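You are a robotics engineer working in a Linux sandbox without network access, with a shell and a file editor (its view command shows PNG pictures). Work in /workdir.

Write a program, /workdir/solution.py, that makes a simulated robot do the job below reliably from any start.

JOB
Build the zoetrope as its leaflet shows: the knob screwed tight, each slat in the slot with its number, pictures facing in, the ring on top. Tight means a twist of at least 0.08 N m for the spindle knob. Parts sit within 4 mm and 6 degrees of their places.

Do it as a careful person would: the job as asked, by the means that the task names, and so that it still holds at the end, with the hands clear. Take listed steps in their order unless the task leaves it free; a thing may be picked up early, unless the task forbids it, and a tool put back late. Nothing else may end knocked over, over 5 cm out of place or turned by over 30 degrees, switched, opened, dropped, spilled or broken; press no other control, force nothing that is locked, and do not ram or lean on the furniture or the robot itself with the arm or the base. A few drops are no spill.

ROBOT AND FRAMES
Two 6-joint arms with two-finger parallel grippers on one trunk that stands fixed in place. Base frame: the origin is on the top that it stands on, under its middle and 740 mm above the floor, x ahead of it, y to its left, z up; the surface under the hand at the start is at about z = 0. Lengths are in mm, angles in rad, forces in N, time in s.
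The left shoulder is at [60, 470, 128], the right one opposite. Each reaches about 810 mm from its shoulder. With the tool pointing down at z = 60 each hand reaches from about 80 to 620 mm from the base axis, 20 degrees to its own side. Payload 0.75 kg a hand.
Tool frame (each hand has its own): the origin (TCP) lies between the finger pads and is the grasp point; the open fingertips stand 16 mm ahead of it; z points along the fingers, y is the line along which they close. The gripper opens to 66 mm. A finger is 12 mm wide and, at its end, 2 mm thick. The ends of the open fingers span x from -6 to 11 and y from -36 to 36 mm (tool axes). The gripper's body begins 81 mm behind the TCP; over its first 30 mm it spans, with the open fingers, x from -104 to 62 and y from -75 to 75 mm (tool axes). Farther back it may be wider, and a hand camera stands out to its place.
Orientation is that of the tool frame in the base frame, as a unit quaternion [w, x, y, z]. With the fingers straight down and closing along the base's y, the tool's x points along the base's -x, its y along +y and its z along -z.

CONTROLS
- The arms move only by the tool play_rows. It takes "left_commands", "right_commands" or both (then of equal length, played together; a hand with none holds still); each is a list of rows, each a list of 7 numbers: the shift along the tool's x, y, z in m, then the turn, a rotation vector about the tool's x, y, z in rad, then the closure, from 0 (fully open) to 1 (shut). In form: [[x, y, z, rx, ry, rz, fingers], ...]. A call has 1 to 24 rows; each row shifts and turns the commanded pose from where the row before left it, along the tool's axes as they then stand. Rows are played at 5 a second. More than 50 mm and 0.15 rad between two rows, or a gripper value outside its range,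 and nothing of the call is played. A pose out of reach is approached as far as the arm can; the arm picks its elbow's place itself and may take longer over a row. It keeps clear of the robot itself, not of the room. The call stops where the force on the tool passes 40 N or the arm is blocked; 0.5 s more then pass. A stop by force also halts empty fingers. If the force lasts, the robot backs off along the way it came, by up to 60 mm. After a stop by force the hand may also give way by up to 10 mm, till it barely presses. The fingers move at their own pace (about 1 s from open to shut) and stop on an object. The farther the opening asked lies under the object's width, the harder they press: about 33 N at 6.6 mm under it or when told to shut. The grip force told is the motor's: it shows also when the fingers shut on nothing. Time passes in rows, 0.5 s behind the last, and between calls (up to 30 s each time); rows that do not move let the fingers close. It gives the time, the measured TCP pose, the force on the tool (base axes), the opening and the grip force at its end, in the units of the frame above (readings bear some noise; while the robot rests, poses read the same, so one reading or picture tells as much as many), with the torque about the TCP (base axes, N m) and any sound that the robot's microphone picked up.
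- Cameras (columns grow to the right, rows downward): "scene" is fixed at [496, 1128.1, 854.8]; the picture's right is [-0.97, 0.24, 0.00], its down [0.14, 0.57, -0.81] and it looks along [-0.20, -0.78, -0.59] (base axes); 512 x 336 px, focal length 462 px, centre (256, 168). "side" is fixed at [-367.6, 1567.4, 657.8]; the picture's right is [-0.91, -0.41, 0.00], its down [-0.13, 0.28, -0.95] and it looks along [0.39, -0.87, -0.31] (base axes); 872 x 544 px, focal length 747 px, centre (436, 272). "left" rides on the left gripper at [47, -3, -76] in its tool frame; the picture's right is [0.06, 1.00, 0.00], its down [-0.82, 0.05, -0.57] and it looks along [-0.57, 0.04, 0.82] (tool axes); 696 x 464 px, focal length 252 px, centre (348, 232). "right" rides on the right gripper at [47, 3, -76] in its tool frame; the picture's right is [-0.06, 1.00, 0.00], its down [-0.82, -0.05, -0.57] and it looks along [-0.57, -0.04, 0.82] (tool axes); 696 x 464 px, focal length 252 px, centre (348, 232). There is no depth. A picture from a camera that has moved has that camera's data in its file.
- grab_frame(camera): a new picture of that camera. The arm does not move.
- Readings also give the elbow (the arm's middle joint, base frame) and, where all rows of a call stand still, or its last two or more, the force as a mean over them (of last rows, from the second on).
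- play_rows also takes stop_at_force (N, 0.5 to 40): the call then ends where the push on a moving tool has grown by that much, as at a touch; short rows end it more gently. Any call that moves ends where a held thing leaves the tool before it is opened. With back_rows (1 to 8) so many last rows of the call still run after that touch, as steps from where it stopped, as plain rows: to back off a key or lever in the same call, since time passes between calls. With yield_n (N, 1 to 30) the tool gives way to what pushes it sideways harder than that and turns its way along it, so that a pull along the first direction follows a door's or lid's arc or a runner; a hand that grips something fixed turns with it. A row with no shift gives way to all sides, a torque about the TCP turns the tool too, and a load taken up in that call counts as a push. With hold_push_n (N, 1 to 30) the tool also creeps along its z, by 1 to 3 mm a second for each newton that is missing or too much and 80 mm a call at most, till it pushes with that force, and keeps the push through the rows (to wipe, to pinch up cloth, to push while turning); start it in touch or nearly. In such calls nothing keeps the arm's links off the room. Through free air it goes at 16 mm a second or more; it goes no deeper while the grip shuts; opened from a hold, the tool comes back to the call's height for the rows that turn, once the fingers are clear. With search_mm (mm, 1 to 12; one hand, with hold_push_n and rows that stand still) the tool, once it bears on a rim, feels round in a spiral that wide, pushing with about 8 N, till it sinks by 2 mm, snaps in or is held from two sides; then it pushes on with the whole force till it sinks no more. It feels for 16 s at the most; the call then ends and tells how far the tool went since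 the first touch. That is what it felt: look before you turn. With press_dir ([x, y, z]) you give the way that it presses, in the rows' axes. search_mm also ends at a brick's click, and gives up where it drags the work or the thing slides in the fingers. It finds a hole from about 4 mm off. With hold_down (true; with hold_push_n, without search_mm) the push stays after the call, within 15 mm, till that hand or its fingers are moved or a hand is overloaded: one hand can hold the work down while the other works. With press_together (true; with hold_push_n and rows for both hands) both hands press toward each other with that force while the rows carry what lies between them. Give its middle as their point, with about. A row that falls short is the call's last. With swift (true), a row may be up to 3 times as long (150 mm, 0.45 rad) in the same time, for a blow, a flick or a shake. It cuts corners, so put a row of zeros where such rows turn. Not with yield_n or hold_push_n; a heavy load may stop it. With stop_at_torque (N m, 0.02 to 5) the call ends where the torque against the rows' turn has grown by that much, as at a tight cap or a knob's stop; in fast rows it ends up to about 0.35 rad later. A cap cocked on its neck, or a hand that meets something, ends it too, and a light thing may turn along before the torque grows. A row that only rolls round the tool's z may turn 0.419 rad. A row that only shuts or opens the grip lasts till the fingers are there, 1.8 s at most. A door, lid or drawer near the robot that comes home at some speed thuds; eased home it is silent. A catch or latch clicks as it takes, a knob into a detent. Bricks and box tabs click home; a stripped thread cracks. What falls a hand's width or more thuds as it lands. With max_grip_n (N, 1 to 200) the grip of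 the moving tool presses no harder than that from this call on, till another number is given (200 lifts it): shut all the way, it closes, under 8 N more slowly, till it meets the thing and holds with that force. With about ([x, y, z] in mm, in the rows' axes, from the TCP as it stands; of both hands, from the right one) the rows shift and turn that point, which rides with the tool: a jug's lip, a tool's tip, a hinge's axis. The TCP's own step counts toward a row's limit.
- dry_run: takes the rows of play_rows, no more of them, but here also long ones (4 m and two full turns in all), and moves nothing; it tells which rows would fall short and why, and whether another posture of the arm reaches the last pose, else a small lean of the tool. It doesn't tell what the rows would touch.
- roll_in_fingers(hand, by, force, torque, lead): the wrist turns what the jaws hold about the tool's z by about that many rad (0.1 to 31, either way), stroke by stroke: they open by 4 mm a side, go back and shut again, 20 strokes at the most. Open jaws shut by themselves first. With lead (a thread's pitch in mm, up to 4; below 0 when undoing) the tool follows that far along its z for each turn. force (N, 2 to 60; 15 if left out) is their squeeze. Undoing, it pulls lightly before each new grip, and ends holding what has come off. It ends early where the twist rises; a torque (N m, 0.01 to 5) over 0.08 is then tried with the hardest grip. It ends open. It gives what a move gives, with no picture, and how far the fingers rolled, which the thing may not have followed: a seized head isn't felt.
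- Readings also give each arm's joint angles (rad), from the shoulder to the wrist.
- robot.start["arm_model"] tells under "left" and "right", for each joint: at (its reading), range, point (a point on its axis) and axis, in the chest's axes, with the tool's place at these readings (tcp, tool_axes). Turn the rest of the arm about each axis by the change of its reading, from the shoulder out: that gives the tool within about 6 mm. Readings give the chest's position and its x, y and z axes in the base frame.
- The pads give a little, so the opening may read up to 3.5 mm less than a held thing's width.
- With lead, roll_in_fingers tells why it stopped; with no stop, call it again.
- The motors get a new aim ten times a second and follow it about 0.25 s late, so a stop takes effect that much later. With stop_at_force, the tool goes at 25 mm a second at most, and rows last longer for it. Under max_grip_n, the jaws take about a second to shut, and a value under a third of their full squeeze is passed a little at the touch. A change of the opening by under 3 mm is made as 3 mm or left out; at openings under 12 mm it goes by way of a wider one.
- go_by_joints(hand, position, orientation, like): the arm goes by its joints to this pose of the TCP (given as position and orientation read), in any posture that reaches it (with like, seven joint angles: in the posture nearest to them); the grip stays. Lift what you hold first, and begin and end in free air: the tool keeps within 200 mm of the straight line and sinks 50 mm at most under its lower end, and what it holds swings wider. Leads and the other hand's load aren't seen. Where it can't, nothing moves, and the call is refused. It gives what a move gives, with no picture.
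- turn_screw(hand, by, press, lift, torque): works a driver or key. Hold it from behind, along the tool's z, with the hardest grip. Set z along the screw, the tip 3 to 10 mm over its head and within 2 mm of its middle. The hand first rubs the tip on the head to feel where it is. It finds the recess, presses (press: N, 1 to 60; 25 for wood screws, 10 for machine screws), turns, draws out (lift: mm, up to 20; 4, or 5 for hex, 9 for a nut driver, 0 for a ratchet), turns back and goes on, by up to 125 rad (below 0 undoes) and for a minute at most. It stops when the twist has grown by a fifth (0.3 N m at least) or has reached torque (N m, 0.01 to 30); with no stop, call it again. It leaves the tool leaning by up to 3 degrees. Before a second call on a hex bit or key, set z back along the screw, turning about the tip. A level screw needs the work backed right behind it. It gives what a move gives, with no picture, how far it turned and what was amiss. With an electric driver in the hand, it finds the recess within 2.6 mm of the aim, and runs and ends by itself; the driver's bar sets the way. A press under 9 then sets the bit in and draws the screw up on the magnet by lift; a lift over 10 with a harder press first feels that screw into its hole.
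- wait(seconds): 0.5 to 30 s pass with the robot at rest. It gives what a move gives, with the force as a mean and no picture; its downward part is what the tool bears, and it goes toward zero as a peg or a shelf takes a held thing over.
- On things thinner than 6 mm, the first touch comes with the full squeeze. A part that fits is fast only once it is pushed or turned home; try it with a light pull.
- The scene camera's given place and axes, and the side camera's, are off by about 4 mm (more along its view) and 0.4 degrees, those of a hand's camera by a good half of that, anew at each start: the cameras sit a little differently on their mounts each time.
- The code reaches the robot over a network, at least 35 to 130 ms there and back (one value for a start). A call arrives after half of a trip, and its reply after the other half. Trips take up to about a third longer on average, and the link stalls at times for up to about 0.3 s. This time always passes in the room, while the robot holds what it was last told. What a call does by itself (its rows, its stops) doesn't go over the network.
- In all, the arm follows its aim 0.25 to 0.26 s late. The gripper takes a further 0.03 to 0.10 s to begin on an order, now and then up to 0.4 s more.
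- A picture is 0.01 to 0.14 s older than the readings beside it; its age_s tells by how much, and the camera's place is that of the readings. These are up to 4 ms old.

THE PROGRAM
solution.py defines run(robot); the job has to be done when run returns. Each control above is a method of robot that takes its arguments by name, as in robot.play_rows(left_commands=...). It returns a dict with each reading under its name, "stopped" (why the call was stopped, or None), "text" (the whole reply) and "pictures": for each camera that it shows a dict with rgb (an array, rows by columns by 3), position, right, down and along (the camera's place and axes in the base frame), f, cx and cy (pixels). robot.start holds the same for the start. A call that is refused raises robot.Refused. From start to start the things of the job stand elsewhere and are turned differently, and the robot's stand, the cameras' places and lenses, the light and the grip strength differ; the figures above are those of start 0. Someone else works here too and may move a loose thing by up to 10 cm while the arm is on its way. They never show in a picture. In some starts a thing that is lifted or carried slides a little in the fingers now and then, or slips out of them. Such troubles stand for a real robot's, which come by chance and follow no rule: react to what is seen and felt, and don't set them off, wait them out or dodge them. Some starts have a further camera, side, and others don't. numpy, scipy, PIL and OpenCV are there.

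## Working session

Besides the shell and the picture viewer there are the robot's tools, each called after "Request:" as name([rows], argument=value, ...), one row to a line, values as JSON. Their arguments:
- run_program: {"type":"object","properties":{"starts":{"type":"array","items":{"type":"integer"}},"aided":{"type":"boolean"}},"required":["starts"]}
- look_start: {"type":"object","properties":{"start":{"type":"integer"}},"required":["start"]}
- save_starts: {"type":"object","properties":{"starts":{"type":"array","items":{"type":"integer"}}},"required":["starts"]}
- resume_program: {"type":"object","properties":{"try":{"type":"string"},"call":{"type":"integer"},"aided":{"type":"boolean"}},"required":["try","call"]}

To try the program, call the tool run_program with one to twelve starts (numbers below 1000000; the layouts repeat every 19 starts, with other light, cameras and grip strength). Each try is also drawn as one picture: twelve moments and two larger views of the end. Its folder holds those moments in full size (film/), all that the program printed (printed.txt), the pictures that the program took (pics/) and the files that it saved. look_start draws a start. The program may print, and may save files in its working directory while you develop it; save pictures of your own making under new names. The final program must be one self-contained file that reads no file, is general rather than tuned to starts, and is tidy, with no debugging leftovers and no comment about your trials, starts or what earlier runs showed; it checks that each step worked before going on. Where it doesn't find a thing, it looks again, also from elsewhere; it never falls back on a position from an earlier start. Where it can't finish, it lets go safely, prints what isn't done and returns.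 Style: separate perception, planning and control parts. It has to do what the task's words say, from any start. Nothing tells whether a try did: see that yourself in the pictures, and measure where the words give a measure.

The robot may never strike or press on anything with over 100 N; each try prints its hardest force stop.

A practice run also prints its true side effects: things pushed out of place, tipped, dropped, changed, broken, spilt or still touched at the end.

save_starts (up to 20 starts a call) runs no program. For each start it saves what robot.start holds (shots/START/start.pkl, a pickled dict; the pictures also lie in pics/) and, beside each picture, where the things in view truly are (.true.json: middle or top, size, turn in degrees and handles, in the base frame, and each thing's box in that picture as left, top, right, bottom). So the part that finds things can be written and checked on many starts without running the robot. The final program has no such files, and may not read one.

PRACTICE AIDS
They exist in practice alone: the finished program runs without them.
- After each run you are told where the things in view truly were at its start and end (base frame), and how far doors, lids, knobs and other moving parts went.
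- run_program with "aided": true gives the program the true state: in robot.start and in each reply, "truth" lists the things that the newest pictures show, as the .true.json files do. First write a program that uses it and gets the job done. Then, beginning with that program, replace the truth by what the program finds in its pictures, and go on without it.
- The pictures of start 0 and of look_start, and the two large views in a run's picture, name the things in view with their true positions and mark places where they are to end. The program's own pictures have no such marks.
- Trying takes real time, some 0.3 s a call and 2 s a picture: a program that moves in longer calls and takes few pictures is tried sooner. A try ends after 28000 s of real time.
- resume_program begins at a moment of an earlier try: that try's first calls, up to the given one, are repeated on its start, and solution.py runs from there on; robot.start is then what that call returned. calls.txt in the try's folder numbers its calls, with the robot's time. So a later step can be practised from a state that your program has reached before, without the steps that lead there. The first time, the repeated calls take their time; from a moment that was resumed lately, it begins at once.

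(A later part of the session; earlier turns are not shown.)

```bash
cd /workdir && cat src/25_shapes.py src/30_find.py src/35_read.py
```

```text
# ======================================================================================
# Perception: the parts and their outlines, each in its own frame (z up its axis from its underside)
# ======================================================================================

FOOT_RADIUS, FOOT_RIM, COLLAR_RADIUS, COLLAR_TOP = 61.6, 9.7, 12.4, 36.0
SPINDLE_RADIUS, SPINDLE_TOP = 3.87, 95.0
DISC_RADIUS, RIM_INNER, RIM_TOP, HUB_RADIUS, HUB_TOP, BORE = 78.0, 60.15, 16.0, 11.85, 26.0, 4.3
SLOT_RADIUS, SLOT_LENGTH, SLOT_WIDTH = 68.15, 30.8, 3.5
SLAT_THICKNESS, SLAT_WIDTH, SLAT_HEIGHT, SLOT_DEPTH = 3.0, 30.0, 85.0, 11.5
RING_RADIUS, RING_INNER, RING_HEIGHT = 77.8, 60.9, 16.0
RACK_PITCH, RACK_BAR, BOARD_TOP = 54.0, 21.0, 9.0
BOARD_NEAR, BOARD_FAR, BOARD_HALF = -255.0, 25.0, 165.0     # from the middle of its row of slats
LEAFLET_HALF, LEAFLET_LEAN, LEAFLET_DEPTH, LEAFLET_HEIGHT = 210.0, 134.0, 193.0, 265.0
FINGER_TIP, PAD_MIDDLE, FULL_GAP = 16.0, 3.5, 66.0
NUMBERS = range(1, 13)
SEATS = {"foot": 0.0, "bearing": COLLAR_TOP, "disc": 48.0, "spacer": 74.0, "knob": 86.0, "ring": 125.0}
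RACK_PLACES = [pose((0, (i - 2.5) * RACK_PITCH, BOARD_TOP)) for i in range(6)]

Tube = namedtuple("Tube", "radius height bore tint contrast")
TUBES = {"bearing": Tube(13.0, 12.0, BORE, "brass", OUT_OF_BRASS),
         "spacer": Tube(9.5, 12.0, BORE, "white", OUT_OF_WHITE),
         "knob": Tube(13.1, 15.8, 0.0, "red", OUT_OF_RED)}


def finger_outline(gap):
    edges = []
    for mirror in (np.array([1, 1, 1]), np.array([1, -1, 1])):
        for first, second, outward, count in (((12.9, 10.8, -4), (9, 1.6, 16), (1, 0.3, 0.3), 12),
                                              ((9, 0, 16), (-0.96, 0, 16), (0, -1, 0.3), 8),
                                              ((-0.96, 0, 16), (-7.87, 1.8, -4), (-0.3, -1, 0), 12)):
            ends = [(np.array(end) + Y * gap / 2) * mirror for end in (first, second)]
            edges.append(line_edge(*ends, np.array(outward) * mirror, OUT_OF_DARK, count, inset=0.15))
    return joined(edges)


def finger_hulls(gap):
    """Two convex bodies for each finger that together cover its picture."""
    tip = [(9, 0, 16), (9, 1.6, 16), (-1, 0, 16), (-20, 4, -40), (20, 4, -40), (20, 27, -40), (-20, 27, -40)]
    root = [(24, 2, -42), (24, 30, -42), (-20, 2, -42), (20, 2, -66), (20, 30, -66), (-20, 2, -66)]
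    return [(np.array(body) + Y * gap / 2) * (1, sign, 1) for sign in (1, -1) for body in (tip, root)]


def foot_base_outline(eye):
    return joined([circle_edge(FOOT_RADIUS, 0, OUT_OF_GREEN, 120, 0.5, eye, 1),
                   circle_edge(FOOT_RADIUS, FOOT_RIM, OUT_OF_GREEN, 120, 1.0, eye, -1)])


def spindle_outline(eye, bare_from):
    return joined(flank_edges(SPINDLE_RADIUS, bare_from + 3, SPINDLE_TOP - 8, ANY_STEP, 14, eye, 0.5)
                  + [circle_edge(SPINDLE_RADIUS - 1, SPINDLE_TOP, ANY_STEP, 12, 0.2, eye, -1)])


def foot_outline(eye):
    return joined([foot_base_outline(eye), spindle_outline(eye, COLLAR_TOP),
                   circle_edge(COLLAR_RADIUS, COLLAR_TOP, ANY_STEP, 32, 0.7, eye, 1)])


def slot_frame(number):
    """A slot's mouth in the disc's frame (slot 12 lies along x): x outward, z up."""
    angle = -number * math.pi / 6
    return pose(SLOT_RADIUS * toward(angle) + RIM_TOP * Z, turn(angle * Z))


def slot_outline(number):
    half_x, half_y = X * SLOT_WIDTH / 2, Y * SLOT_LENGTH / 2
    edges = [line_edge(s * half_x - half_y, s * half_x + half_y, s * X, OUT_OF_DARK, 6) for s in (1, -1)]
    edges += [line_edge(s * half_y - half_x, s * half_y + half_x, s * Y, OUT_OF_DARK, 2, inset=0.4) for s in (1, -1)]
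    return placed(joined(edges), slot_frame(number))


SLOT_OUTLINES = {number: slot_outline(number) for number in NUMBERS}


def disc_outline(eye, slots=NUMBERS, bare_hub=True):
    edges = [SLOT_OUTLINES[number] for number in slots]
    edges += [circle_edge(DISC_RADIUS, RIM_TOP, ANY_STEP, 144, 0.25), circle_edge(RIM_INNER, RIM_TOP, ANY_STEP, 120, 0.2)]
    if bare_hub:
        edges += [circle_edge(BORE, HUB_TOP, OUT_OF_DARK, 16), circle_edge(HUB_RADIUS, HUB_TOP, ANY_STEP, 24, 0.5)]
    else:
        edges.append(circle_edge(DISC_RADIUS, 0, ANY_STEP, 144, 0.2, eye, 1))
    return joined(edges)


def tube_outline(eye, tube):
    """A short cylinder seen from anywhere, with a bore unless that is 0."""
    radius, height, bore, _, contrast = tube
    radial = rim(48)
    wall = (radial @ eye - radius) / length(eye)
    edges = flank_edges(radius, 0, height, contrast, 5, eye)
    for level, normal in ((0, -Z), (height, Z)):
        face = (eye - level * Z) @ normal > 0
        circle = (radial * radius + level * Z, np.cross(Z, radial))
        if face:
            edges.append(edge(*circle, radial, contrast, 1.0, wall < -0.03))
            edges.append(edge(*circle, radial, ANY_STEP, 0.5, wall > 0.15))
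            if bore:
                edges.append(circle_edge(bore, level, OUT_OF_DARK, 16))
        else:
            edges.append(edge(*circle, normal, contrast, 0.5, wall > 0.1))
    return joined(edges)


def ring_outline(eye):
    return joined([circle_edge(RING_RADIUS, RING_HEIGHT, OUT_OF_RED, 144, 1.0, eye, -1),
                   circle_edge(RING_RADIUS, 0, OUT_OF_RED, 144, 0.3, eye, 1),
                   circle_edge(RING_INNER, RING_HEIGHT, ANY_STEP, 120, 0.5)])


def slat_outline(eye, low=0.0, high=SLAT_HEIGHT):
    """The silhouette of a slat between two heights; its picture faces along -x."""
    half = np.array([SLAT_THICKNESS, SLAT_WIDTH, SLAT_HEIGHT]) / 2
    eye, edges = eye - half[2] * Z, []
    for along, (first, second) in enumerate(((1, 2), (0, 2), (0, 1))):
        for one, other in itertools.product((-1, 1), repeat=2):
            if (one * eye[first] > half[first]) != (other * eye[second] > half[second]):
                outward = one * np.eye(3)[first] + other * np.eye(3)[second]
                middle, reach = outward * half + half[2] * Z, np.eye(3)[along] * half
                edges.append(line_edge(middle - reach, middle + reach, outward, OUT_OF_DARK, (3, 10, 24)[along],
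                                       inset=(0.3, 0.08, 0.02)[along]))
    outline = joined(edges)
    return Outline(*(part[np.abs(outline.points[:, 2] - (low + high) / 2) < (high - low) / 2 + 0.01] for part in outline))


def rack_outline(eye):
    return joined([placed(slat_outline(eye - place[:3, 3], RACK_BAR - BOARD_TOP + 2), place) for place in RACK_PLACES])


def drum(radius, low, high, count=16):
    return np.r_[rim(count) * radius + low * Z, rim(count) * radius + high * Z]


def box(xs, ys, zs):
    return np.array(list(itertools.product(xs, ys, zs)), float)


def bodies(name):
    """The corners of convex bodies that together make up a thing; a number stands for that slat."""
    if name in TUBES:
        return [drum(TUBES[name].radius, 0, TUBES[name].height)]
    if name == "foot":
        return [drum(FOOT_RADIUS, 0, FOOT_RIM + 2), drum(COLLAR_RADIUS, 0, COLLAR_TOP, 8),
                drum(SPINDLE_RADIUS, 0, SPINDLE_TOP, 6)]
    if name == "disc":
        return [drum(DISC_RADIUS, 0, RIM_TOP, 24), drum(HUB_RADIUS, 0, HUB_TOP, 8)]
    if name == "ring":
        wall = box((RING_INNER, RING_RADIUS + 1), (-13, 13), (0, RING_HEIGHT))
        return [wall @ turn(step * 20 * DEG * Z) for step in range(18)]
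    if name == "leaflet":
        return [np.array([(x, y, z) for y in (-LEAFLET_HALF, LEAFLET_HALF)
                          for x, z in ((0, 0), (LEAFLET_LEAN, LEAFLET_HEIGHT), (LEAFLET_DEPTH, 0))])]
    return [box((-SLAT_THICKNESS / 2, SLAT_THICKNESS / 2), (-SLAT_WIDTH / 2, SLAT_WIDTH / 2), (0, SLAT_HEIGHT))]


def middle_of(name, frame):
    return carry(frame, np.concatenate(bodies(name)).mean(0))


def board_outline(eye):
    """The near edge and the sides of a board's top."""
    corners = [(x, y, BOARD_TOP) for x, y in ((0, -BOARD_HALF), (BOARD_NEAR, -BOARD_HALF),
                                              (BOARD_NEAR, BOARD_HALF), (0, BOARD_HALF))]
    return joined([line_edge(first, second, outward, OUT_OF_WOOD, 40, 0.3, 0.02)
                   for first, second, outward in zip(corners, corners[1:], (-Y, -X, Y))])


# ======================================================================================
# Perception: finding the parts in a picture
# ======================================================================================

def slot_marks(view, height):
    """Dark dashes of a slot's size: their middles, their crosswise directions and their pixels."""
    grey = cv2.GaussianBlur(view.rgb.mean(2), (0, 0), 0.7)
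    ground = cv2.morphologyEx(grey, cv2.MORPH_CLOSE, np.ones((17, 17), np.uint8))
    marks = []
    for darkness in (0.5, 0.62, 0.75):
        for pixels in blobs((grey < darkness * ground) & (ground > 70) & (view.hidden == 0), 12, 2500):
            flat = view.at_height(pixels, height)[:, :2]
            variances, directions = np.linalg.eigh(np.cov(flat.T))
            width, span = np.sqrt(12 * np.abs(variances))
            if 22 < span < 40 and width < 8 and all(length(flat.mean(0) - mark[0]) > 6 for mark in marks):
                marks.append((flat.mean(0), directions[:, 0], pixels.mean(0)))
    return marks


def spot_disc(view, height):
    """A rough pose of the disc, up to a twelfth of a turn, with its slots' middles and their pixels."""
    marks = slot_marks(view, height + RIM_TOP)
    if len(marks) < 5:
        return None
    votes = np.array([middle + sign * SLOT_RADIUS * across for middle, across, _ in marks for sign in (1, -1)])
    near = np.linalg.norm(votes[:, None] - votes[None], axis=2) < 18
    agreed = np.nonzero(near[near.sum(1).argmax()])[0]
    if len(agreed) < 5:
        return None
    centre = votes[agreed].mean(0)
    angles = np.array([heading(marks[vote // 2][0] - centre) for vote in agreed])
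    yaw = np.angle(np.exp(12j * angles).mean()) / 12
    points = np.array([slot_frame(-round((angle - yaw) / (30 * DEG)))[:3, 3] for angle in angles])
    return pose((*centre, height), turn(yaw * Z)), points, np.array([marks[vote // 2][2] for vote in agreed])


def tint_at(view, tint, points):
    """The tint at some points, and whether they are in sight."""
    pixels = view.project(points)
    seen = view.shows(pixels, 1)
    spots = np.round(pixels * seen[..., None]).astype(int)
    return view.tint(tint)[spots[..., 1], spots[..., 0]] * seen, seen


def mean_tint(views, tint, points, frames, unseen):
    """For each of a thing's possible frames, the mean tint at its points; near unseen where few are in sight."""
    world = (np.asarray(points) @ frames[:, :3, :3].swapaxes(1, 2) + frames[:, None, :3, 3]).astype(np.float32)
    values, seen = (np.sum(part, (0, 2)) for part in zip(*(tint_at(view, tint, world) for view in views)))
    doubt = 0.25 * len(points)
    return (values + doubt * unseen) / (seen + doubt)


def frames_round(frame, xs, ys, yaws=(0.0,)):
    """A grid of frames, shifted and turned level from one."""
    shifts = np.array([(x, y, 0) for x in xs for y in ys])
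    frames = np.array([np.tile(pose(frame[:3, 3], turn(yaw * Z) @ frame[:3, :3]), (len(shifts), 1, 1)) for yaw in yaws])
    frames[..., :3, 3] += shifts
    return frames.reshape(-1, 4, 4)


def scan(views, tint, inside, outside, frames, step, yaw_step=0.0):
    """The frame, refined between the given ones, at which a tint best fills a thing and stops at its border."""
    for scale in (0.4, 0.15, 0):
        scores = mean_tint(views, tint, inside, frames, 0.0) - mean_tint(views, tint, outside, frames, 0.5)
        best, steps = frames[scores.argmax()], scale * np.arange(-3, 4)
        frames = frames_round(best, step * steps, step * steps, np.unique(yaw_step * steps))
    return best, float(scores.max())


def table_grid(height, step):
    return frames_round(pose(height * Z), np.arange(0, 720, step), np.arange(-620, 620, step))


def spot_foot(views):
    inside = np.r_[rim(12) * 50, rim(6) * 30] + FOOT_RIM * Z
    frame, score = scan(views, "green", inside, rim(16) * 78, table_grid(0, 14), 14)
    return frame if score > 0.3 else None


def spot_ring(views):
    outside = np.r_[rim(12) * 98, rim(8) * 42] + RING_HEIGHT / 2 * Z
    frame, score = scan(views, "red", rim(24) * 69 + RING_HEIGHT * Z, outside, table_grid(BOARD_TOP, 10), 10)
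    return frame if score > 0.45 else None


def spot_board(views, sign):
    """The frame of the board to the left (sign 1) or right, at the middle of its row of slats."""
    def border(inset):
        half, near = BOARD_HALF - inset, BOARD_NEAR + inset
        return np.array([(near, y, BOARD_TOP) for y in np.linspace(-150, 150, 10)]
                        + [(x, y, BOARD_TOP) for x in np.linspace(-240, 0, 8) for y in (-half, half)])

    frames = frames_round(pose(), np.arange(300, 620, 10), sign * np.arange(120, 480, 10), np.arange(-16, 17, 4) * DEG)
    frame, score = scan(views, "wood", np.r_[border(5), border(14)], np.r_[border(-5), border(-14)], frames, 10, 4 * DEG)
    return frame if score > 0.35 else None


def leaflet_points(across, up):
    """Points of the leaflet's front, in a frame at the middle of its lower edge; up runs from 0 to 1."""
    return np.array([(rise * LEAFLET_LEAN, y, rise * LEAFLET_HEIGHT) for y in across for rise in up])


def spot_leaflet(views):
    def border(inset):
        half = LEAFLET_HALF - inset
        return np.r_[leaflet_points(np.linspace(-190, 190, 12), [inset / LEAFLET_HEIGHT]),
                     leaflet_points((-half, half), np.linspace(0.05, 0.9, 7))]

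    frames = frames_round(pose(), np.arange(380, 700, 10), np.arange(-200, 200, 10), np.arange(-12, 13, 4) * DEG)
    frame, score = scan(views, "white", border(9), border(-9), frames, 10, 4 * DEG)
    return frame if score > 0.1 else None


def roundness(image, radii):
    """For each point of a colour image, how well its edges run round that point at all these radii (in pixels)."""
    slopes = cv2.Sobel(image, -1, 1, 0) + 1j * cv2.Sobel(image, -1, 0, 1)
    field = (slopes ** 2).sum(2) / ((np.abs(slopes) ** 2).sum(2) + 40 ** 2)
    steps, scores = np.arange(-int(max(radii)) - 1, int(max(radii)) + 2), []
    offsets = steps + 1j * steps[:, None]
    for radius in radii:
        band = np.maximum(0, 1 - np.abs(np.abs(offsets) - radius))
        kernel = band / band.sum() * np.exp(2j * np.angle(offsets))
        scores.append(cv2.filter2D(field.real, -1, kernel.real) + cv2.filter2D(field.imag, -1, kernel.imag))
    return np.maximum(np.min(scores, 0), 0)


def spot_tubes(views, tube, floor, cell=1.5):
    """Places where a lone patch of a small part's colour and size shows, or its round top; the likeliest first."""
    ground = np.stack(np.meshgrid(np.arange(-60, 760, cell), np.arange(-660, 660, cell), 0, indexing="ij"), -1)[:, :, 0]
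    ground[..., 2] = floor(ground) + tube.height
    size, totals, weights = round(1.5 * tube.radius / cell) | 1, 0, 0.3
    for view in views:
        tint, seen = (image.astype(np.float32) for image in tint_at(view, tube.tint, ground))
        seen = cv2.blur(seen, (size, size))
        inner = cv2.blur(tint, (size, size)) / np.maximum(seen, 0.6)
        round_it = [np.roll(inner, step, (0, 1)) for step in np.round(rim(10)[:, :2] * (2 * tube.radius + 10) / cell).astype(int)]
        score = np.maximum(inner - np.sort(round_it, 0)[-2], 0)
        if tube.bore:
            circles = roundness(view.sample(view.project(ground)), (tube.radius / cell, tube.bore / cell))
            score += 2 * np.maximum(circles - 0.25, 0) * np.minimum(1, inner / 0.1) * (seen > 0.9)
        weight = seen * np.minimum(1, (300 / np.linalg.norm(ground - view.eye, axis=2)) ** 3)
        totals += weight * cv2.GaussianBlur(cv2.dilate(score.astype(np.float32), np.ones((5, 5))), (0, 0), 1)
        weights += weight
    scores, places = totals / weights, []
    while scores.max() > 0.08 and len(places) < 8:
        best = np.unravel_index(scores.argmax(), scores.shape)
        places.append((ground[best] - tube.height * Z, float(scores[best])))
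        scores[np.linalg.norm(ground - ground[best], axis=2) < 22] = 0
    return places


def slat_tips(view, frame):
    """The corners that end the edge-on picture of a slat in the hand, and their pixels."""
    near = np.sign(carry(inverse(frame), view.eye)[1]) * SLAT_WIDTH / 2
    corners = np.array([(0, near, 0), (0, -near, SLAT_HEIGHT)])
    expected, found = view.project(carry(frame, corners)), []
    along, across = np.meshgrid(np.arange(-26, 26.1, 0.5), np.arange(-12, 12.1, 0.5))
    for corner, pixel, way in zip(corners, expected, unit(expected - expected[::-1])):
        pixels = pixel + along[..., None] * way + across[..., None] * (-way[1], way[0])
        light = cv2.blur(np.log(np.maximum(view.sample(pixels).mean(2), 0) + 20), (5, 5))
        step = np.roll(light, -4, 1) - np.roll(light, 4, 1)
        aside = round(SLAT_THICKNESS * view.focal / length(carry(frame, corner) - view.eye) + 4)
        score = np.minimum(np.roll(step, 2, 0), np.roll(step, -2, 0))
        score -= np.maximum(0, np.maximum(np.roll(step, aside, 0), np.roll(step, -aside, 0)))
        score *= (np.abs(along) < 23) * np.exp(-(along / 25) ** 2 - (across / 3.5) ** 2)
        if score.max() > 0.05:
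            peak = np.maximum(score - 0.7 * score.max(), 0) * (np.abs(along - along.flat[score.argmax()]) < 3)
            found.append(np.r_[corner, np.tensordot(peak, pixels) / peak.sum()])
    return np.hsplit(np.reshape(found, (-1, 5)), [3])


def table_cast(view):
    """The factors that give the grey table its usual colour in this picture, or None where little of it shows."""
    ground = box(np.arange(0, 700, 12), np.arange(-500, 500, 12), [0])
    pixels = view.project(ground)
    pixels = np.round(pixels[view.shows(pixels) & (np.linalg.norm(ground - view.eye, axis=1) < 600)]).astype(int)
    seen = view.rgb[pixels[:, 1], pixels[:, 0]]
    grey = seen[(seen.min(1) > 0.72 * seen.max(1)) & (seen.max(1) > 60) & (seen.max(1) < 245)]
    return np.median((0.96, 1, 0.96) * grey[:, 1:2] / grey, 0) if len(grey) > 200 else None


def jogged(frame, step):
    """A frame and its level neighbours."""
    return [shifted(frame, shift) for shift in np.r_[[0 * Z], rim(6) * step]]


def tube_colour(view, tube, frame):
    """How much more a small part's tint shows on its upper side than round it."""
    lying = tilt_of(frame) > 45 * DEG
    if lying:
        inside = carry(frame, Z * np.linspace(0.2, 0.8, 4)[:, None] * tube.height) + tube.radius * unit(Z - frame[:3, 2] * frame[2, 2])
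    else:
        inside = carry(frame, rim(12) * (tube.radius + tube.bore) / 2 + tube.height * Z)
    outside = carry(frame, tube.height / 2 * Z) + rim(16) * (tube.radius + 9)
    (inner, inner_seen), (outer, outer_seen) = tint_at(view, tube.tint, inside), tint_at(view, tube.tint, outside)
    return np.median(inner[inner_seen]) - np.median(outer[outer_seen]) if inner_seen.any() and outer_seen.any() else 0


def fit_tube(view, tube, place):
    """How well a small part that stands or lies near a place on the floor explains the picture, and its frame."""
    starts = [(pose(place), spread(0.7 * DEG, (5, 5, 0.4)), 4)]
    for yaw in np.arange(0, 180, 30) * DEG:
        frame = pose(place + tube.radius * Z, turn(yaw * Z) @ turn(math.pi / 2 * Y)) @ pose(-tube.height / 2 * Z)
        starts.append((frame, spread(np.array([0.7, 0.7, 15]) * DEG, (5, 5, 0.4)), 5))
    fits = [best_fit([view], lambda eye: tube_outline(eye, tube), start, covariance, jogged(start, step), (5, 3, 2, 1.5))
            for start, covariance, step in starts]
    return max(((fit.share * min(1, fit.count / 20) * min(1, tube_colour(view, tube, fit.pose) / 0.12), fit.pose)
                for fit in fits), key=lambda option: option[0])


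# ======================================================================================
# Perception: reading the numbers on the slats and on the disc's dial
# ======================================================================================

# Pen strokes of the digits; each point is two hex figures, 0 to 8 across and 0 to 12 upward.
STROKES = ("4c 2b 19 06 13 21 40 61 73 86 79 6b 4c", "1a 4c 40,10 80", "19 2b 4c 6b 79 67 23 00 80",
           "0b 1c 4c 7b 79 57 46 65 83 61 40 21 02", "60 6c 03 83", "7c 0c 17 48 77 84 71 40 11 02",
           "6b 4c 1b 08 13 31 40 61 84 67 48 05", "0c 8c 45 30",
           "46 27 0a 1c 4c 7c 89 67 46 15 03 11 40 71 83 75 46", "11 40 61 84 89 6b 4c 1b 08 25 44 87")
DIAL_RADIUS, DIAL_FLOOR, DIAL_TYPE = 45.5, 7.0, 11.0
SLAT_NUMBER_HEIGHT, SLAT_TYPE = 69.0, 15.5


def number_image(number):
    """A number in ink on blank paper, 28 pixels tall on a sheet of 36 by 48."""
    image, figures = np.zeros((144, 192), np.float32), str(number)
    for place, figure in enumerate(figures):
        for stroke in STROKES[int(figure)].split(","):
            points = np.array([(int(x, 16) - 4, 6 - int(y, 16)) for x, y in stroke.split()])
            points = points * (8.3 - 0.8 * len(figures), 8) + (96 + 76 * (place - (len(figures) - 1) / 2), 72)
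            cv2.polylines(image, [points.astype(np.int32)], False, 1, 17)
    return cv2.GaussianBlur(cv2.resize(image, (48, 36), interpolation=cv2.INTER_AREA), (0, 0), 1.3)


NUMBER_IMAGES = {number: number_image(number) for number in NUMBERS}


def likeness(view, middle, right, up, height, numbers):
    """How well print of this height at this place matches each number; zeros where it is out of sight."""
    columns, rows = np.meshgrid(np.arange(-27.5, 28), np.arange(-22.5, 23))
    pixels = view.project(middle + (columns[..., None] * right - rows[..., None] * up) * height / 28)
    if view.shows(pixels).mean() < 0.9:
        return np.zeros(len(numbers))
    ink = -view.sample(pixels).mean(2)
    return np.array([cv2.matchTemplate(ink, NUMBER_IMAGES[n], cv2.TM_CCOEFF_NORMED).max() for n in numbers])


def read_slat(view, slat):
    """How well a slat's face matches each of the twelve numbers."""
    middle = carry(slat, (-SLAT_THICKNESS / 2, 0, SLAT_NUMBER_HEIGHT))
    return likeness(view, middle, -slat[:3, 1], slat[:3, 2], SLAT_TYPE, NUMBERS)


def read_dial(view, disc):
    """The disc's frame turned by whole slots till its numbers match, or None where the reading is unsure."""
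    frames = [disc @ pose(axes=turn(step * 30 * DEG * Z)) for step in range(12)]
    scores = np.array([sum(max(0.0, likeness(view, carry(frame, DIAL_RADIUS * toward(-n * 30 * DEG) + DIAL_FLOOR * Z),
                                             -frame[:3, 1], frame[:3, 0], DIAL_TYPE, [n])[0] - 0.4) for n in NUMBERS)
                       for frame in frames])
    second, best = np.sort(scores)[-2:]
    return frames[scores.argmax()] if best > 1.5 * second + 0.4 else None
```

```bash
cd /workdir && cat src/40_filter.py src/45_scene.py src/50_plan.py
```

```text
# ======================================================================================
# Perception: calibrating the arms against the things that their cameras see
# ======================================================================================

class Calibration:
    """A Kalman filter over both arms' errors and the poses of the landmarks (the foot and the disc)."""

    PICTURE_NOISE = spread(0.06 * DEG, 0.15)

    def __init__(self, chains):
        self.chains = chains
        size = len(Chain.ERRORS)
        self.block = {"left": slice(0, size), "right": slice(size, 2 * size),
                      "foot": slice(2 * size, 2 * size + 6), "disc": slice(2 * size + 6, 2 * size + 12)}
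        self.errors = {side: np.zeros(size) for side in SIDES}
        self.landmarks, self.misfit = {}, 0.0
        self.covariance = np.diag(np.r_[Chain.ERRORS, Chain.ERRORS, np.ones(12)] ** 2)

    def mount(self, side):
        """The camera's pose in its tool's frame."""
        return twisted(CAMERA[side], self.errors[side][Chain.MOUNT])

    def true_tool(self, side, joints, read):
        return self.chains[side].distortion(joints, self.errors[side]) @ read

    def joints_for(self, side, tool, margin=0.0):
        """The joint readings at which the tool truly is at this pose, or None."""
        chain, read = self.chains[side], tool
        for _ in range(3):
            joints = chain.solve(read)
            if joints is None:
                return None
            read = inverse(chain.distortion(joints, self.errors[side])) @ tool
        return chain.solve(read, margin)

    def refresh(self, view):
        """Gives a hand's view the poses that follow from the present estimate."""
        view.tool = self.true_tool(view.side, view.joints, view.read)
        view.camera = view.tool @ self.mount(view.side)
        return view

    def set_landmark(self, name, frame, covariance):
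        block = self.block[name]
        self.landmarks[name] = frame
        self.covariance[block, :] = self.covariance[:, block] = 0
        self.covariance[block, block] = covariance

    def loosen(self, name, covariance):
        self.covariance[self.block[name], self.block[name]] += covariance

    def distrust(self, side):
        self.covariance[self.block[side], self.block[side]] += np.diag(Chain.ERRORS ** 2) / 4

    def sensitivity(self, view, point, name=None):
        """How the apparent pose of a thing at this point changes with the state, and the picture's own noise."""
        def moved_to_point(origin):
            return np.block([[np.eye(3), np.zeros((3, 3))], [cross_matrix(origin - point), np.eye(3)]])

        arm = self.chains[view.side].distortion_slopes(view.joints, self.errors[view.side])
        arm = moved_to_point(np.zeros(3)) @ arm
        from_eye = moved_to_point(view.eye)
        arm[:, Chain.MOUNT] = from_eye @ np.kron(np.eye(2), view.tool[:3, :3])
        slopes = np.zeros((6, len(self.covariance)))
        slopes[:, self.block[view.side]] = -arm
        if name:
            slopes[:, self.block[name]] = np.eye(6)
        return slopes, from_eye @ self.PICTURE_NOISE @ from_eye.T

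    def doubt(self, view, point, name=None):
        """Covariance of the pose at which a thing appears in a view."""
        slopes, noise = self.sensitivity(view, point, name)
        return slopes @ self.covariance @ slopes.T + noise

    def observe(self, view, name, fit):
        """Learns from a landmark's fit. False where it disagrees too much with what is known."""
        slopes, noise = self.sensitivity(view, fit.pose[:3, 3], name)
        noise = noise + 0.002 * slopes @ self.covariance @ slopes.T
        return self.update(fit, twist_between(self.landmarks[name], fit.pose), slopes, noise)

    def observe_fingers(self, side, fit):
        """Learns the mount from a fit of the fingers, made in the tool's frame."""
        slopes = np.zeros((6, len(self.covariance)))
        slopes[:, self.block[side]][:, Chain.MOUNT] = -np.block(
            [[np.eye(3), np.zeros((3, 3))], [cross_matrix(self.mount(side)[:3, 3]), np.eye(3)]])
        return self.update(fit, twist_between(np.eye(4), fit.pose), slopes, spread(1 * DEG, 0.3))

    def update(self, fit, surprise, slopes, noise):
        values, vectors = np.linalg.eigh(fit.information)
        known = values > 1e-6
        root = (vectors[:, known] * np.sqrt(values[known])).T
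        surprise = root @ surprise + vectors[:, known].T @ fit.gradient / np.sqrt(values[known])
        slopes = root @ slopes
        variance = slopes @ self.covariance @ slopes.T + root @ noise @ root.T + np.eye(len(root))
        self.misfit = float(surprise @ np.linalg.solve(variance, surprise))
        if self.misfit > 60:
            return False
        gain = np.linalg.solve(variance * max(1.0, self.misfit / 15), slopes @ self.covariance).T
        change = gain @ surprise
        self.covariance = self.covariance - gain @ slopes @ self.covariance
        self.covariance = (self.covariance + self.covariance.T) / 2
        for side in SIDES:
            self.errors[side] = self.errors[side] + change[self.block[side]]
        for name, frame in self.landmarks.items():
            self.landmarks[name] = twisted(frame, change[self.block[name]])
        return True


# ======================================================================================
# Perception: what is known of the table
# ======================================================================================

class Scene:
    """Where each thing is, and how far the zoetrope is built. Slats go by their numbers."""

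    def __init__(self, calibration):
        self.landmarks = calibration.landmarks
        self.places = {}            # things that lie or stand loose
        self.hints = {}             # where a thing that is not yet found may be
        self.boards = {}
        self.mounted = ["foot"]     # in the order of building

    @property
    def base(self):
        """The landmark that tells where the spindle is."""
        return "disc" if "disc" in self.mounted else "foot"

    @property
    def axis(self):
        return self.landmarks[self.base][:3, 3] * (1, 1, 0)

    def seat(self, name):
        """Where a part belongs."""
        if name in NUMBERS:
            return self.landmarks["disc"] @ slot_frame(name) @ pose(-SLOT_DEPTH * Z)
        return pose(self.axis + SEATS[name] * Z)

    def frame(self, name):
        """Where a thing is, or None."""
        if name in self.mounted and name != self.base:
            return self.seat(name)
        return self.landmarks.get(name, self.places.get(name))

    def forget(self, name):
        """Drops a loose thing's place, keeping it as a hint."""
        frame = self.landmarks.pop(name, self.places.pop(name, None))
        if frame is not None:
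            self.hints[name] = [frame[:3, 3]]

    def things(self, but=()):
        frames = {name: self.frame(name) for name in [*self.mounted, *self.landmarks, *self.places] if name not in but}
        return {name: frame for name, frame in frames.items() if frame is not None}

    def hulls(self, but=()):
        return [carry(frame, body) for name, frame in self.things(but).items() for body in bodies(name)]

    def floor(self, points, skirt=0.0):
        """The height of the table or board under some points; skirt widens the boards."""
        height = np.zeros(np.shape(points)[:-1])
        for board in self.boards.values():
            x, y, _ = np.moveaxis(carry(inverse(board), points), -1, 0)
            over = (x > BOARD_NEAR - skirt) & (x < BOARD_FAR + skirt) & (np.abs(y) < BOARD_HALF + skirt)
            height = np.maximum(height, BOARD_TOP * over)
        return height

    def shape(self, name):
        """The outline that a thing shows as the building stands."""
        if name in TUBES:
            return lambda eye: tube_outline(eye, TUBES[name])
        if name == "foot" and "bearing" in self.mounted:
            return lambda eye: joined([foot_base_outline(eye), spindle_outline(eye, SEATS["disc"])])
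        if name == "disc":
            slots = [number for number in NUMBERS if number not in self.mounted]
            return lambda eye: disc_outline(eye, slots, name not in self.mounted)
        return {"foot": foot_outline, "ring": ring_outline}.get(name, lambda eye: slat_outline(eye, 14))


# ======================================================================================
# Planning: room to move
# ======================================================================================

WALL = -602.0           # the y beyond which the room's wall may stand
ELBOW_SWING = 75.0      # how far an upper arm may lean out to its side
FIXTURES = [drum(50, 0, 100), drum(25, 100, 500)]       # the robot's mast
ARM_BASE = [drum(108, 0, 8), drum(68, 0, 170)]
RACK = box((-10, 10), (-BOARD_HALF, BOARD_HALF), (BOARD_TOP, RACK_BAR))
BOARD_EDGES = np.r_[box(np.arange(BOARD_NEAR, BOARD_FAR, 5), (-BOARD_HALF, BOARD_HALF), [BOARD_TOP]),
                    box((BOARD_NEAR, BOARD_FAR), np.arange(-BOARD_HALF, BOARD_HALF + 1, 5), [BOARD_TOP])]


def surface(hulls, spacing):
    """Points spread over the faces of convex bodies."""
    points = []
    for corners in hulls:
        for a, b, c in corners[ConvexHull(corners).simplices]:
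            count = 1 + int(max(length(b - a), length(c - a), length(c - b)) / spacing)
            points += [a + ((b - a) * i + (c - a) * j) / count for i in range(count + 1) for j in range(count + 1 - i)]
    points = np.array(points)
    return points[np.unique(np.round(points / spacing), axis=0, return_index=True)[1]]


@functools.lru_cache(None)
def surface_of(name):
    special = {"mast": FIXTURES, "arm base": ARM_BASE, "rack": [RACK], "hand": hand_hulls(FULL_GAP)}
    return surface(special.get(name) or bodies(name), 14 if name in ("leaflet", "mast", "arm base", "hand") else 5)


def hand_hulls(gap):
    """The two fingers, the gripper's body and the wrist."""
    finger = np.concatenate([box(xs, (gap / 2, gap / 2 + thickness), [z]) for xs, thickness, z in (
        ((-1, 9), 2, FINGER_TIP), ((-8, 13), 11, -4), ((-20, 20), 27, -40), ((-20, 24), 30, -80))])
    return [finger, finger * (1, -1, 1), box((-104, 62), (-75, 75), (-79, -150)), box((-45, 45), (-45, 45), (-150, -245))]


class Room:
    """Tells how near a hand, with what it holds, comes to the things round it."""

    def __init__(self, scene, cloud, hulls):
        self.scene, self.cloud, self.corners = scene, cloud.astype(np.float32), np.concatenate(hulls)
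        self.planes = [np.unique(np.round(ConvexHull(hull).equations, 4), axis=0).astype(np.float32) for hull in hulls]
        self.extent = self.corners.min(0) - 60, self.corners.max(0) + 60

    def side_gap(self, tool):
        local = (self.cloud - tool[:3, 3].astype(np.float32)) @ tool[:3, :3].astype(np.float32)
        local = local[((local > self.extent[0]) & (local < self.extent[1])).all(1)].T
        to_wall = min(60.0, carry(tool, self.corners)[:, 1].min() - WALL)
        return min(float((planes[:, :3] @ local + planes[:, 3:]).max(0).min(initial=to_wall)) for planes in self.planes)

    def floor_gap(self, tool, skirt=2.0):
        corners = carry(tool, self.corners)
        return float((corners[:, 2] - self.scene.floor(corners, skirt)).min())

    def gap(self, tool):
        return min(self.side_gap(tool), self.floor_gap(tool) - 8)


class Planner:
    """Chooses poses for the hands, and ways between them."""

    MARGINS = (22.0, 13.0, 6.0)

    def __init__(self, scene, arms):
        self.scene, self.arms = scene, arms

    def cloud(self, but=()):
        """Points on everything that stands on the table."""
        frames = [*self.scene.things(but).items(), ("mast", pose()), *(("rack", b) for b in self.scene.boards.values())]
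        frames += [("arm base", pose(arm.chain.shoulder * (1, 1, 0))) for arm in self.arms]
        return np.concatenate([carry(frame, surface_of(name)) for name, frame in frames])

    def room(self, arm, gap=None, but=(), other_hand=True):
        clouds, hulls = [self.cloud([*but, *(each.load for each in self.arms)])], hand_hulls(arm.gap if gap is None else gap)
        for other in self.arms:
            if other is not arm and other_hand:
                clouds.append(carry(other.tool, surface_of("hand")))
                if other.load:
                    clouds.append(carry(other.tool @ other.in_hand, surface_of(other.load)))
        if arm.load:
            hulls.append(carry(arm.in_hand, np.concatenate(bodies(arm.load))))
        return Room(self.scene, np.concatenate(clouds), hulls)

    def effort(self, arm, tool):
        """How awkward a pose is for an arm; infinite where it is out of reach."""
        joints = arm.calibration.joints_for(arm.side, tool, 0.07)
        if joints is None or joints[4] < 0.25 or arm.chain.elbow_swing(joints) > ELBOW_SWING:
            return math.inf
        bend = joints[2] - arm.chain.kink
        cost = 4 * max(0, 1.15 - bend) ** 2 + 2 * max(0, bend - 2.4) ** 2 + 0.12 * joints[5] ** 2 + 0.3 * joints[3] ** 2
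        return cost + 3 * sum(np.abs(joints - shunned).max() < 0.2 for shunned in arm.shunned)

    def best_pose(self, arm, options, room, enough=10.0):
        """Of (cost, pose, stand-off) options, the cheapest with room, as (cost, pose); or (inf, None)."""
        best = math.inf, None
        for cost, tool, off in sorted(options, key=lambda option: option[0]):
            if cost >= best[0]:
                break
            if room.floor_gap(tool) < 0.5:
                continue
            cost += max(self.effort(arm, end) for end in (tool, shifted(tool, off)))
            if cost < best[0]:
                gap = min(room.side_gap(shifted(tool, off * share)) for share in (0, 0.3, 0.6, 1))
                cost += 6 * max(0, 1 - gap / enough) ** 2 + sum(room.floor_gap(tool, skirt) < 0 for skirt in (5, 8, 12))
                if gap > 0.15 * enough and cost < best[0]:
                    best = cost, tool
        return best

    def viewpoint(self, arm, point, distance, swing=0.0, lean=10 * DEG, row=105):
        """A pose from which the hand's camera has a point in its open upper part, or None."""
        ray = CAMERA[arm.side][:3, :3] @ unit([0, (row - 232) / 252, 1])
        facing, options = heading(point - arm.chain.shoulder) + swing, []
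        for yaw, tip, far in itertools.product(np.arange(-180, 180, 20) * DEG, np.arange(-30, 50, 15) * DEG, (1, 1.3)):
            axes = tool_axes(facing + yaw, lean + tip)
            tool = pose(point - axes @ (CAMERA[arm.side][:3, 3] + far * distance * ray), axes)
            options.append((yaw ** 2 + 3 * tip ** 2 + 3 * (far - 1), tool, 0 * Z))
        return self.best_pose(arm, options, self.room(arm), 40)[1]

    def route(self, arm, goal):
        """Joint angles through which the arm reaches the goal's with as much room to spare as can be had."""
        room = self.room(arm)
        for margin in self.MARGINS:
            corners = self.route_with(arm, goal, room, margin)
            if corners:
                return corners
        raise Trouble(f"the {arm.side} hand has no free way")

    def route_with(self, arm, goal, room, margin):
        """The shortest way that keeps a margin from things, except near ends that are nearer to them; or None."""
        def true_tool(joints):
            return arm.calibration.true_tool(arm.side, joints, arm.chain.forward(joints))

        def apart(first, second):
            twist = twist_between(first, second)
            return length(twist[3:]) + 130 * length(twist[:3])

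        def spare(joints):
            tool = true_tool(joints)
            needed = min(margin, *(gap - 3 + margin / 110 * apart(end, tool) for end, gap in ends))
            return min(room.gap(tool) - needed, ELBOW_SWING + 12 - arm.chain.elbow_swing(joints))

        def is_open(first, second):
            span, share = 600 * np.abs(second - first)[:3].sum() + 250 * np.abs(second - first)[3:].sum() + 1, 0.0
            while share < 1:
                extra = spare(first + share * (second - first))
                if extra < 0:
                    return False
                share += (10 + extra) / span
            return True

        ends = [(tool, room.gap(tool)) for tool in (arm.tool, true_tool(goal))]
        if is_open(arm.joints, goal):
            return [goal]
        nodes = [arm.joints, goal] + [via for via in self.vias(arm, goal) if spare(via) > 0]
        places = np.array([arm.chain.forward(node)[:3, 3] for node in nodes]) * (1, 1, 1.6)
        costs = np.linalg.norm(places[:, None] - places, axis=2) + 30
        costs += 40 * np.linalg.norm(np.array(nodes)[:, None] - nodes, axis=2)
        checked = set()
        while True:
            before, path = dijkstra(costs, indices=0, return_predecessors=True)[1], [1]
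            if before[1] < 0:
                return None
            while path[0]:
                path.insert(0, before[path[0]])
            for leg in set(zip(path, path[1:])) - checked:
                checked.add(leg)
                if not is_open(nodes[leg[0]], nodes[leg[1]]):
                    costs[leg] = 0
                    break
            else:
                return [nodes[index] for index in path[1:]]

    def vias(self, arm, goal):
        """Joint angles of poses along the way, raised and drawn in."""
        for share in (0, 0.25, 0.5, 0.75, 1):
            tool = arm.chain.forward(arm.joints + share * (goal - arm.joints))
            out = (tool[:3, 3] - arm.chain.shoulder) * (1, 1, 0)
            for rise, radius in itertools.product((0, 35, 80, 150), (length(out), length(out) - 60, 390, 290)):
                joints = arm.chain.solve(shifted(tool, rise * Z + unit(out) * radius - out), 0.05)
                if joints is not None and (rise or radius != length(out)):
                    yield joints
```

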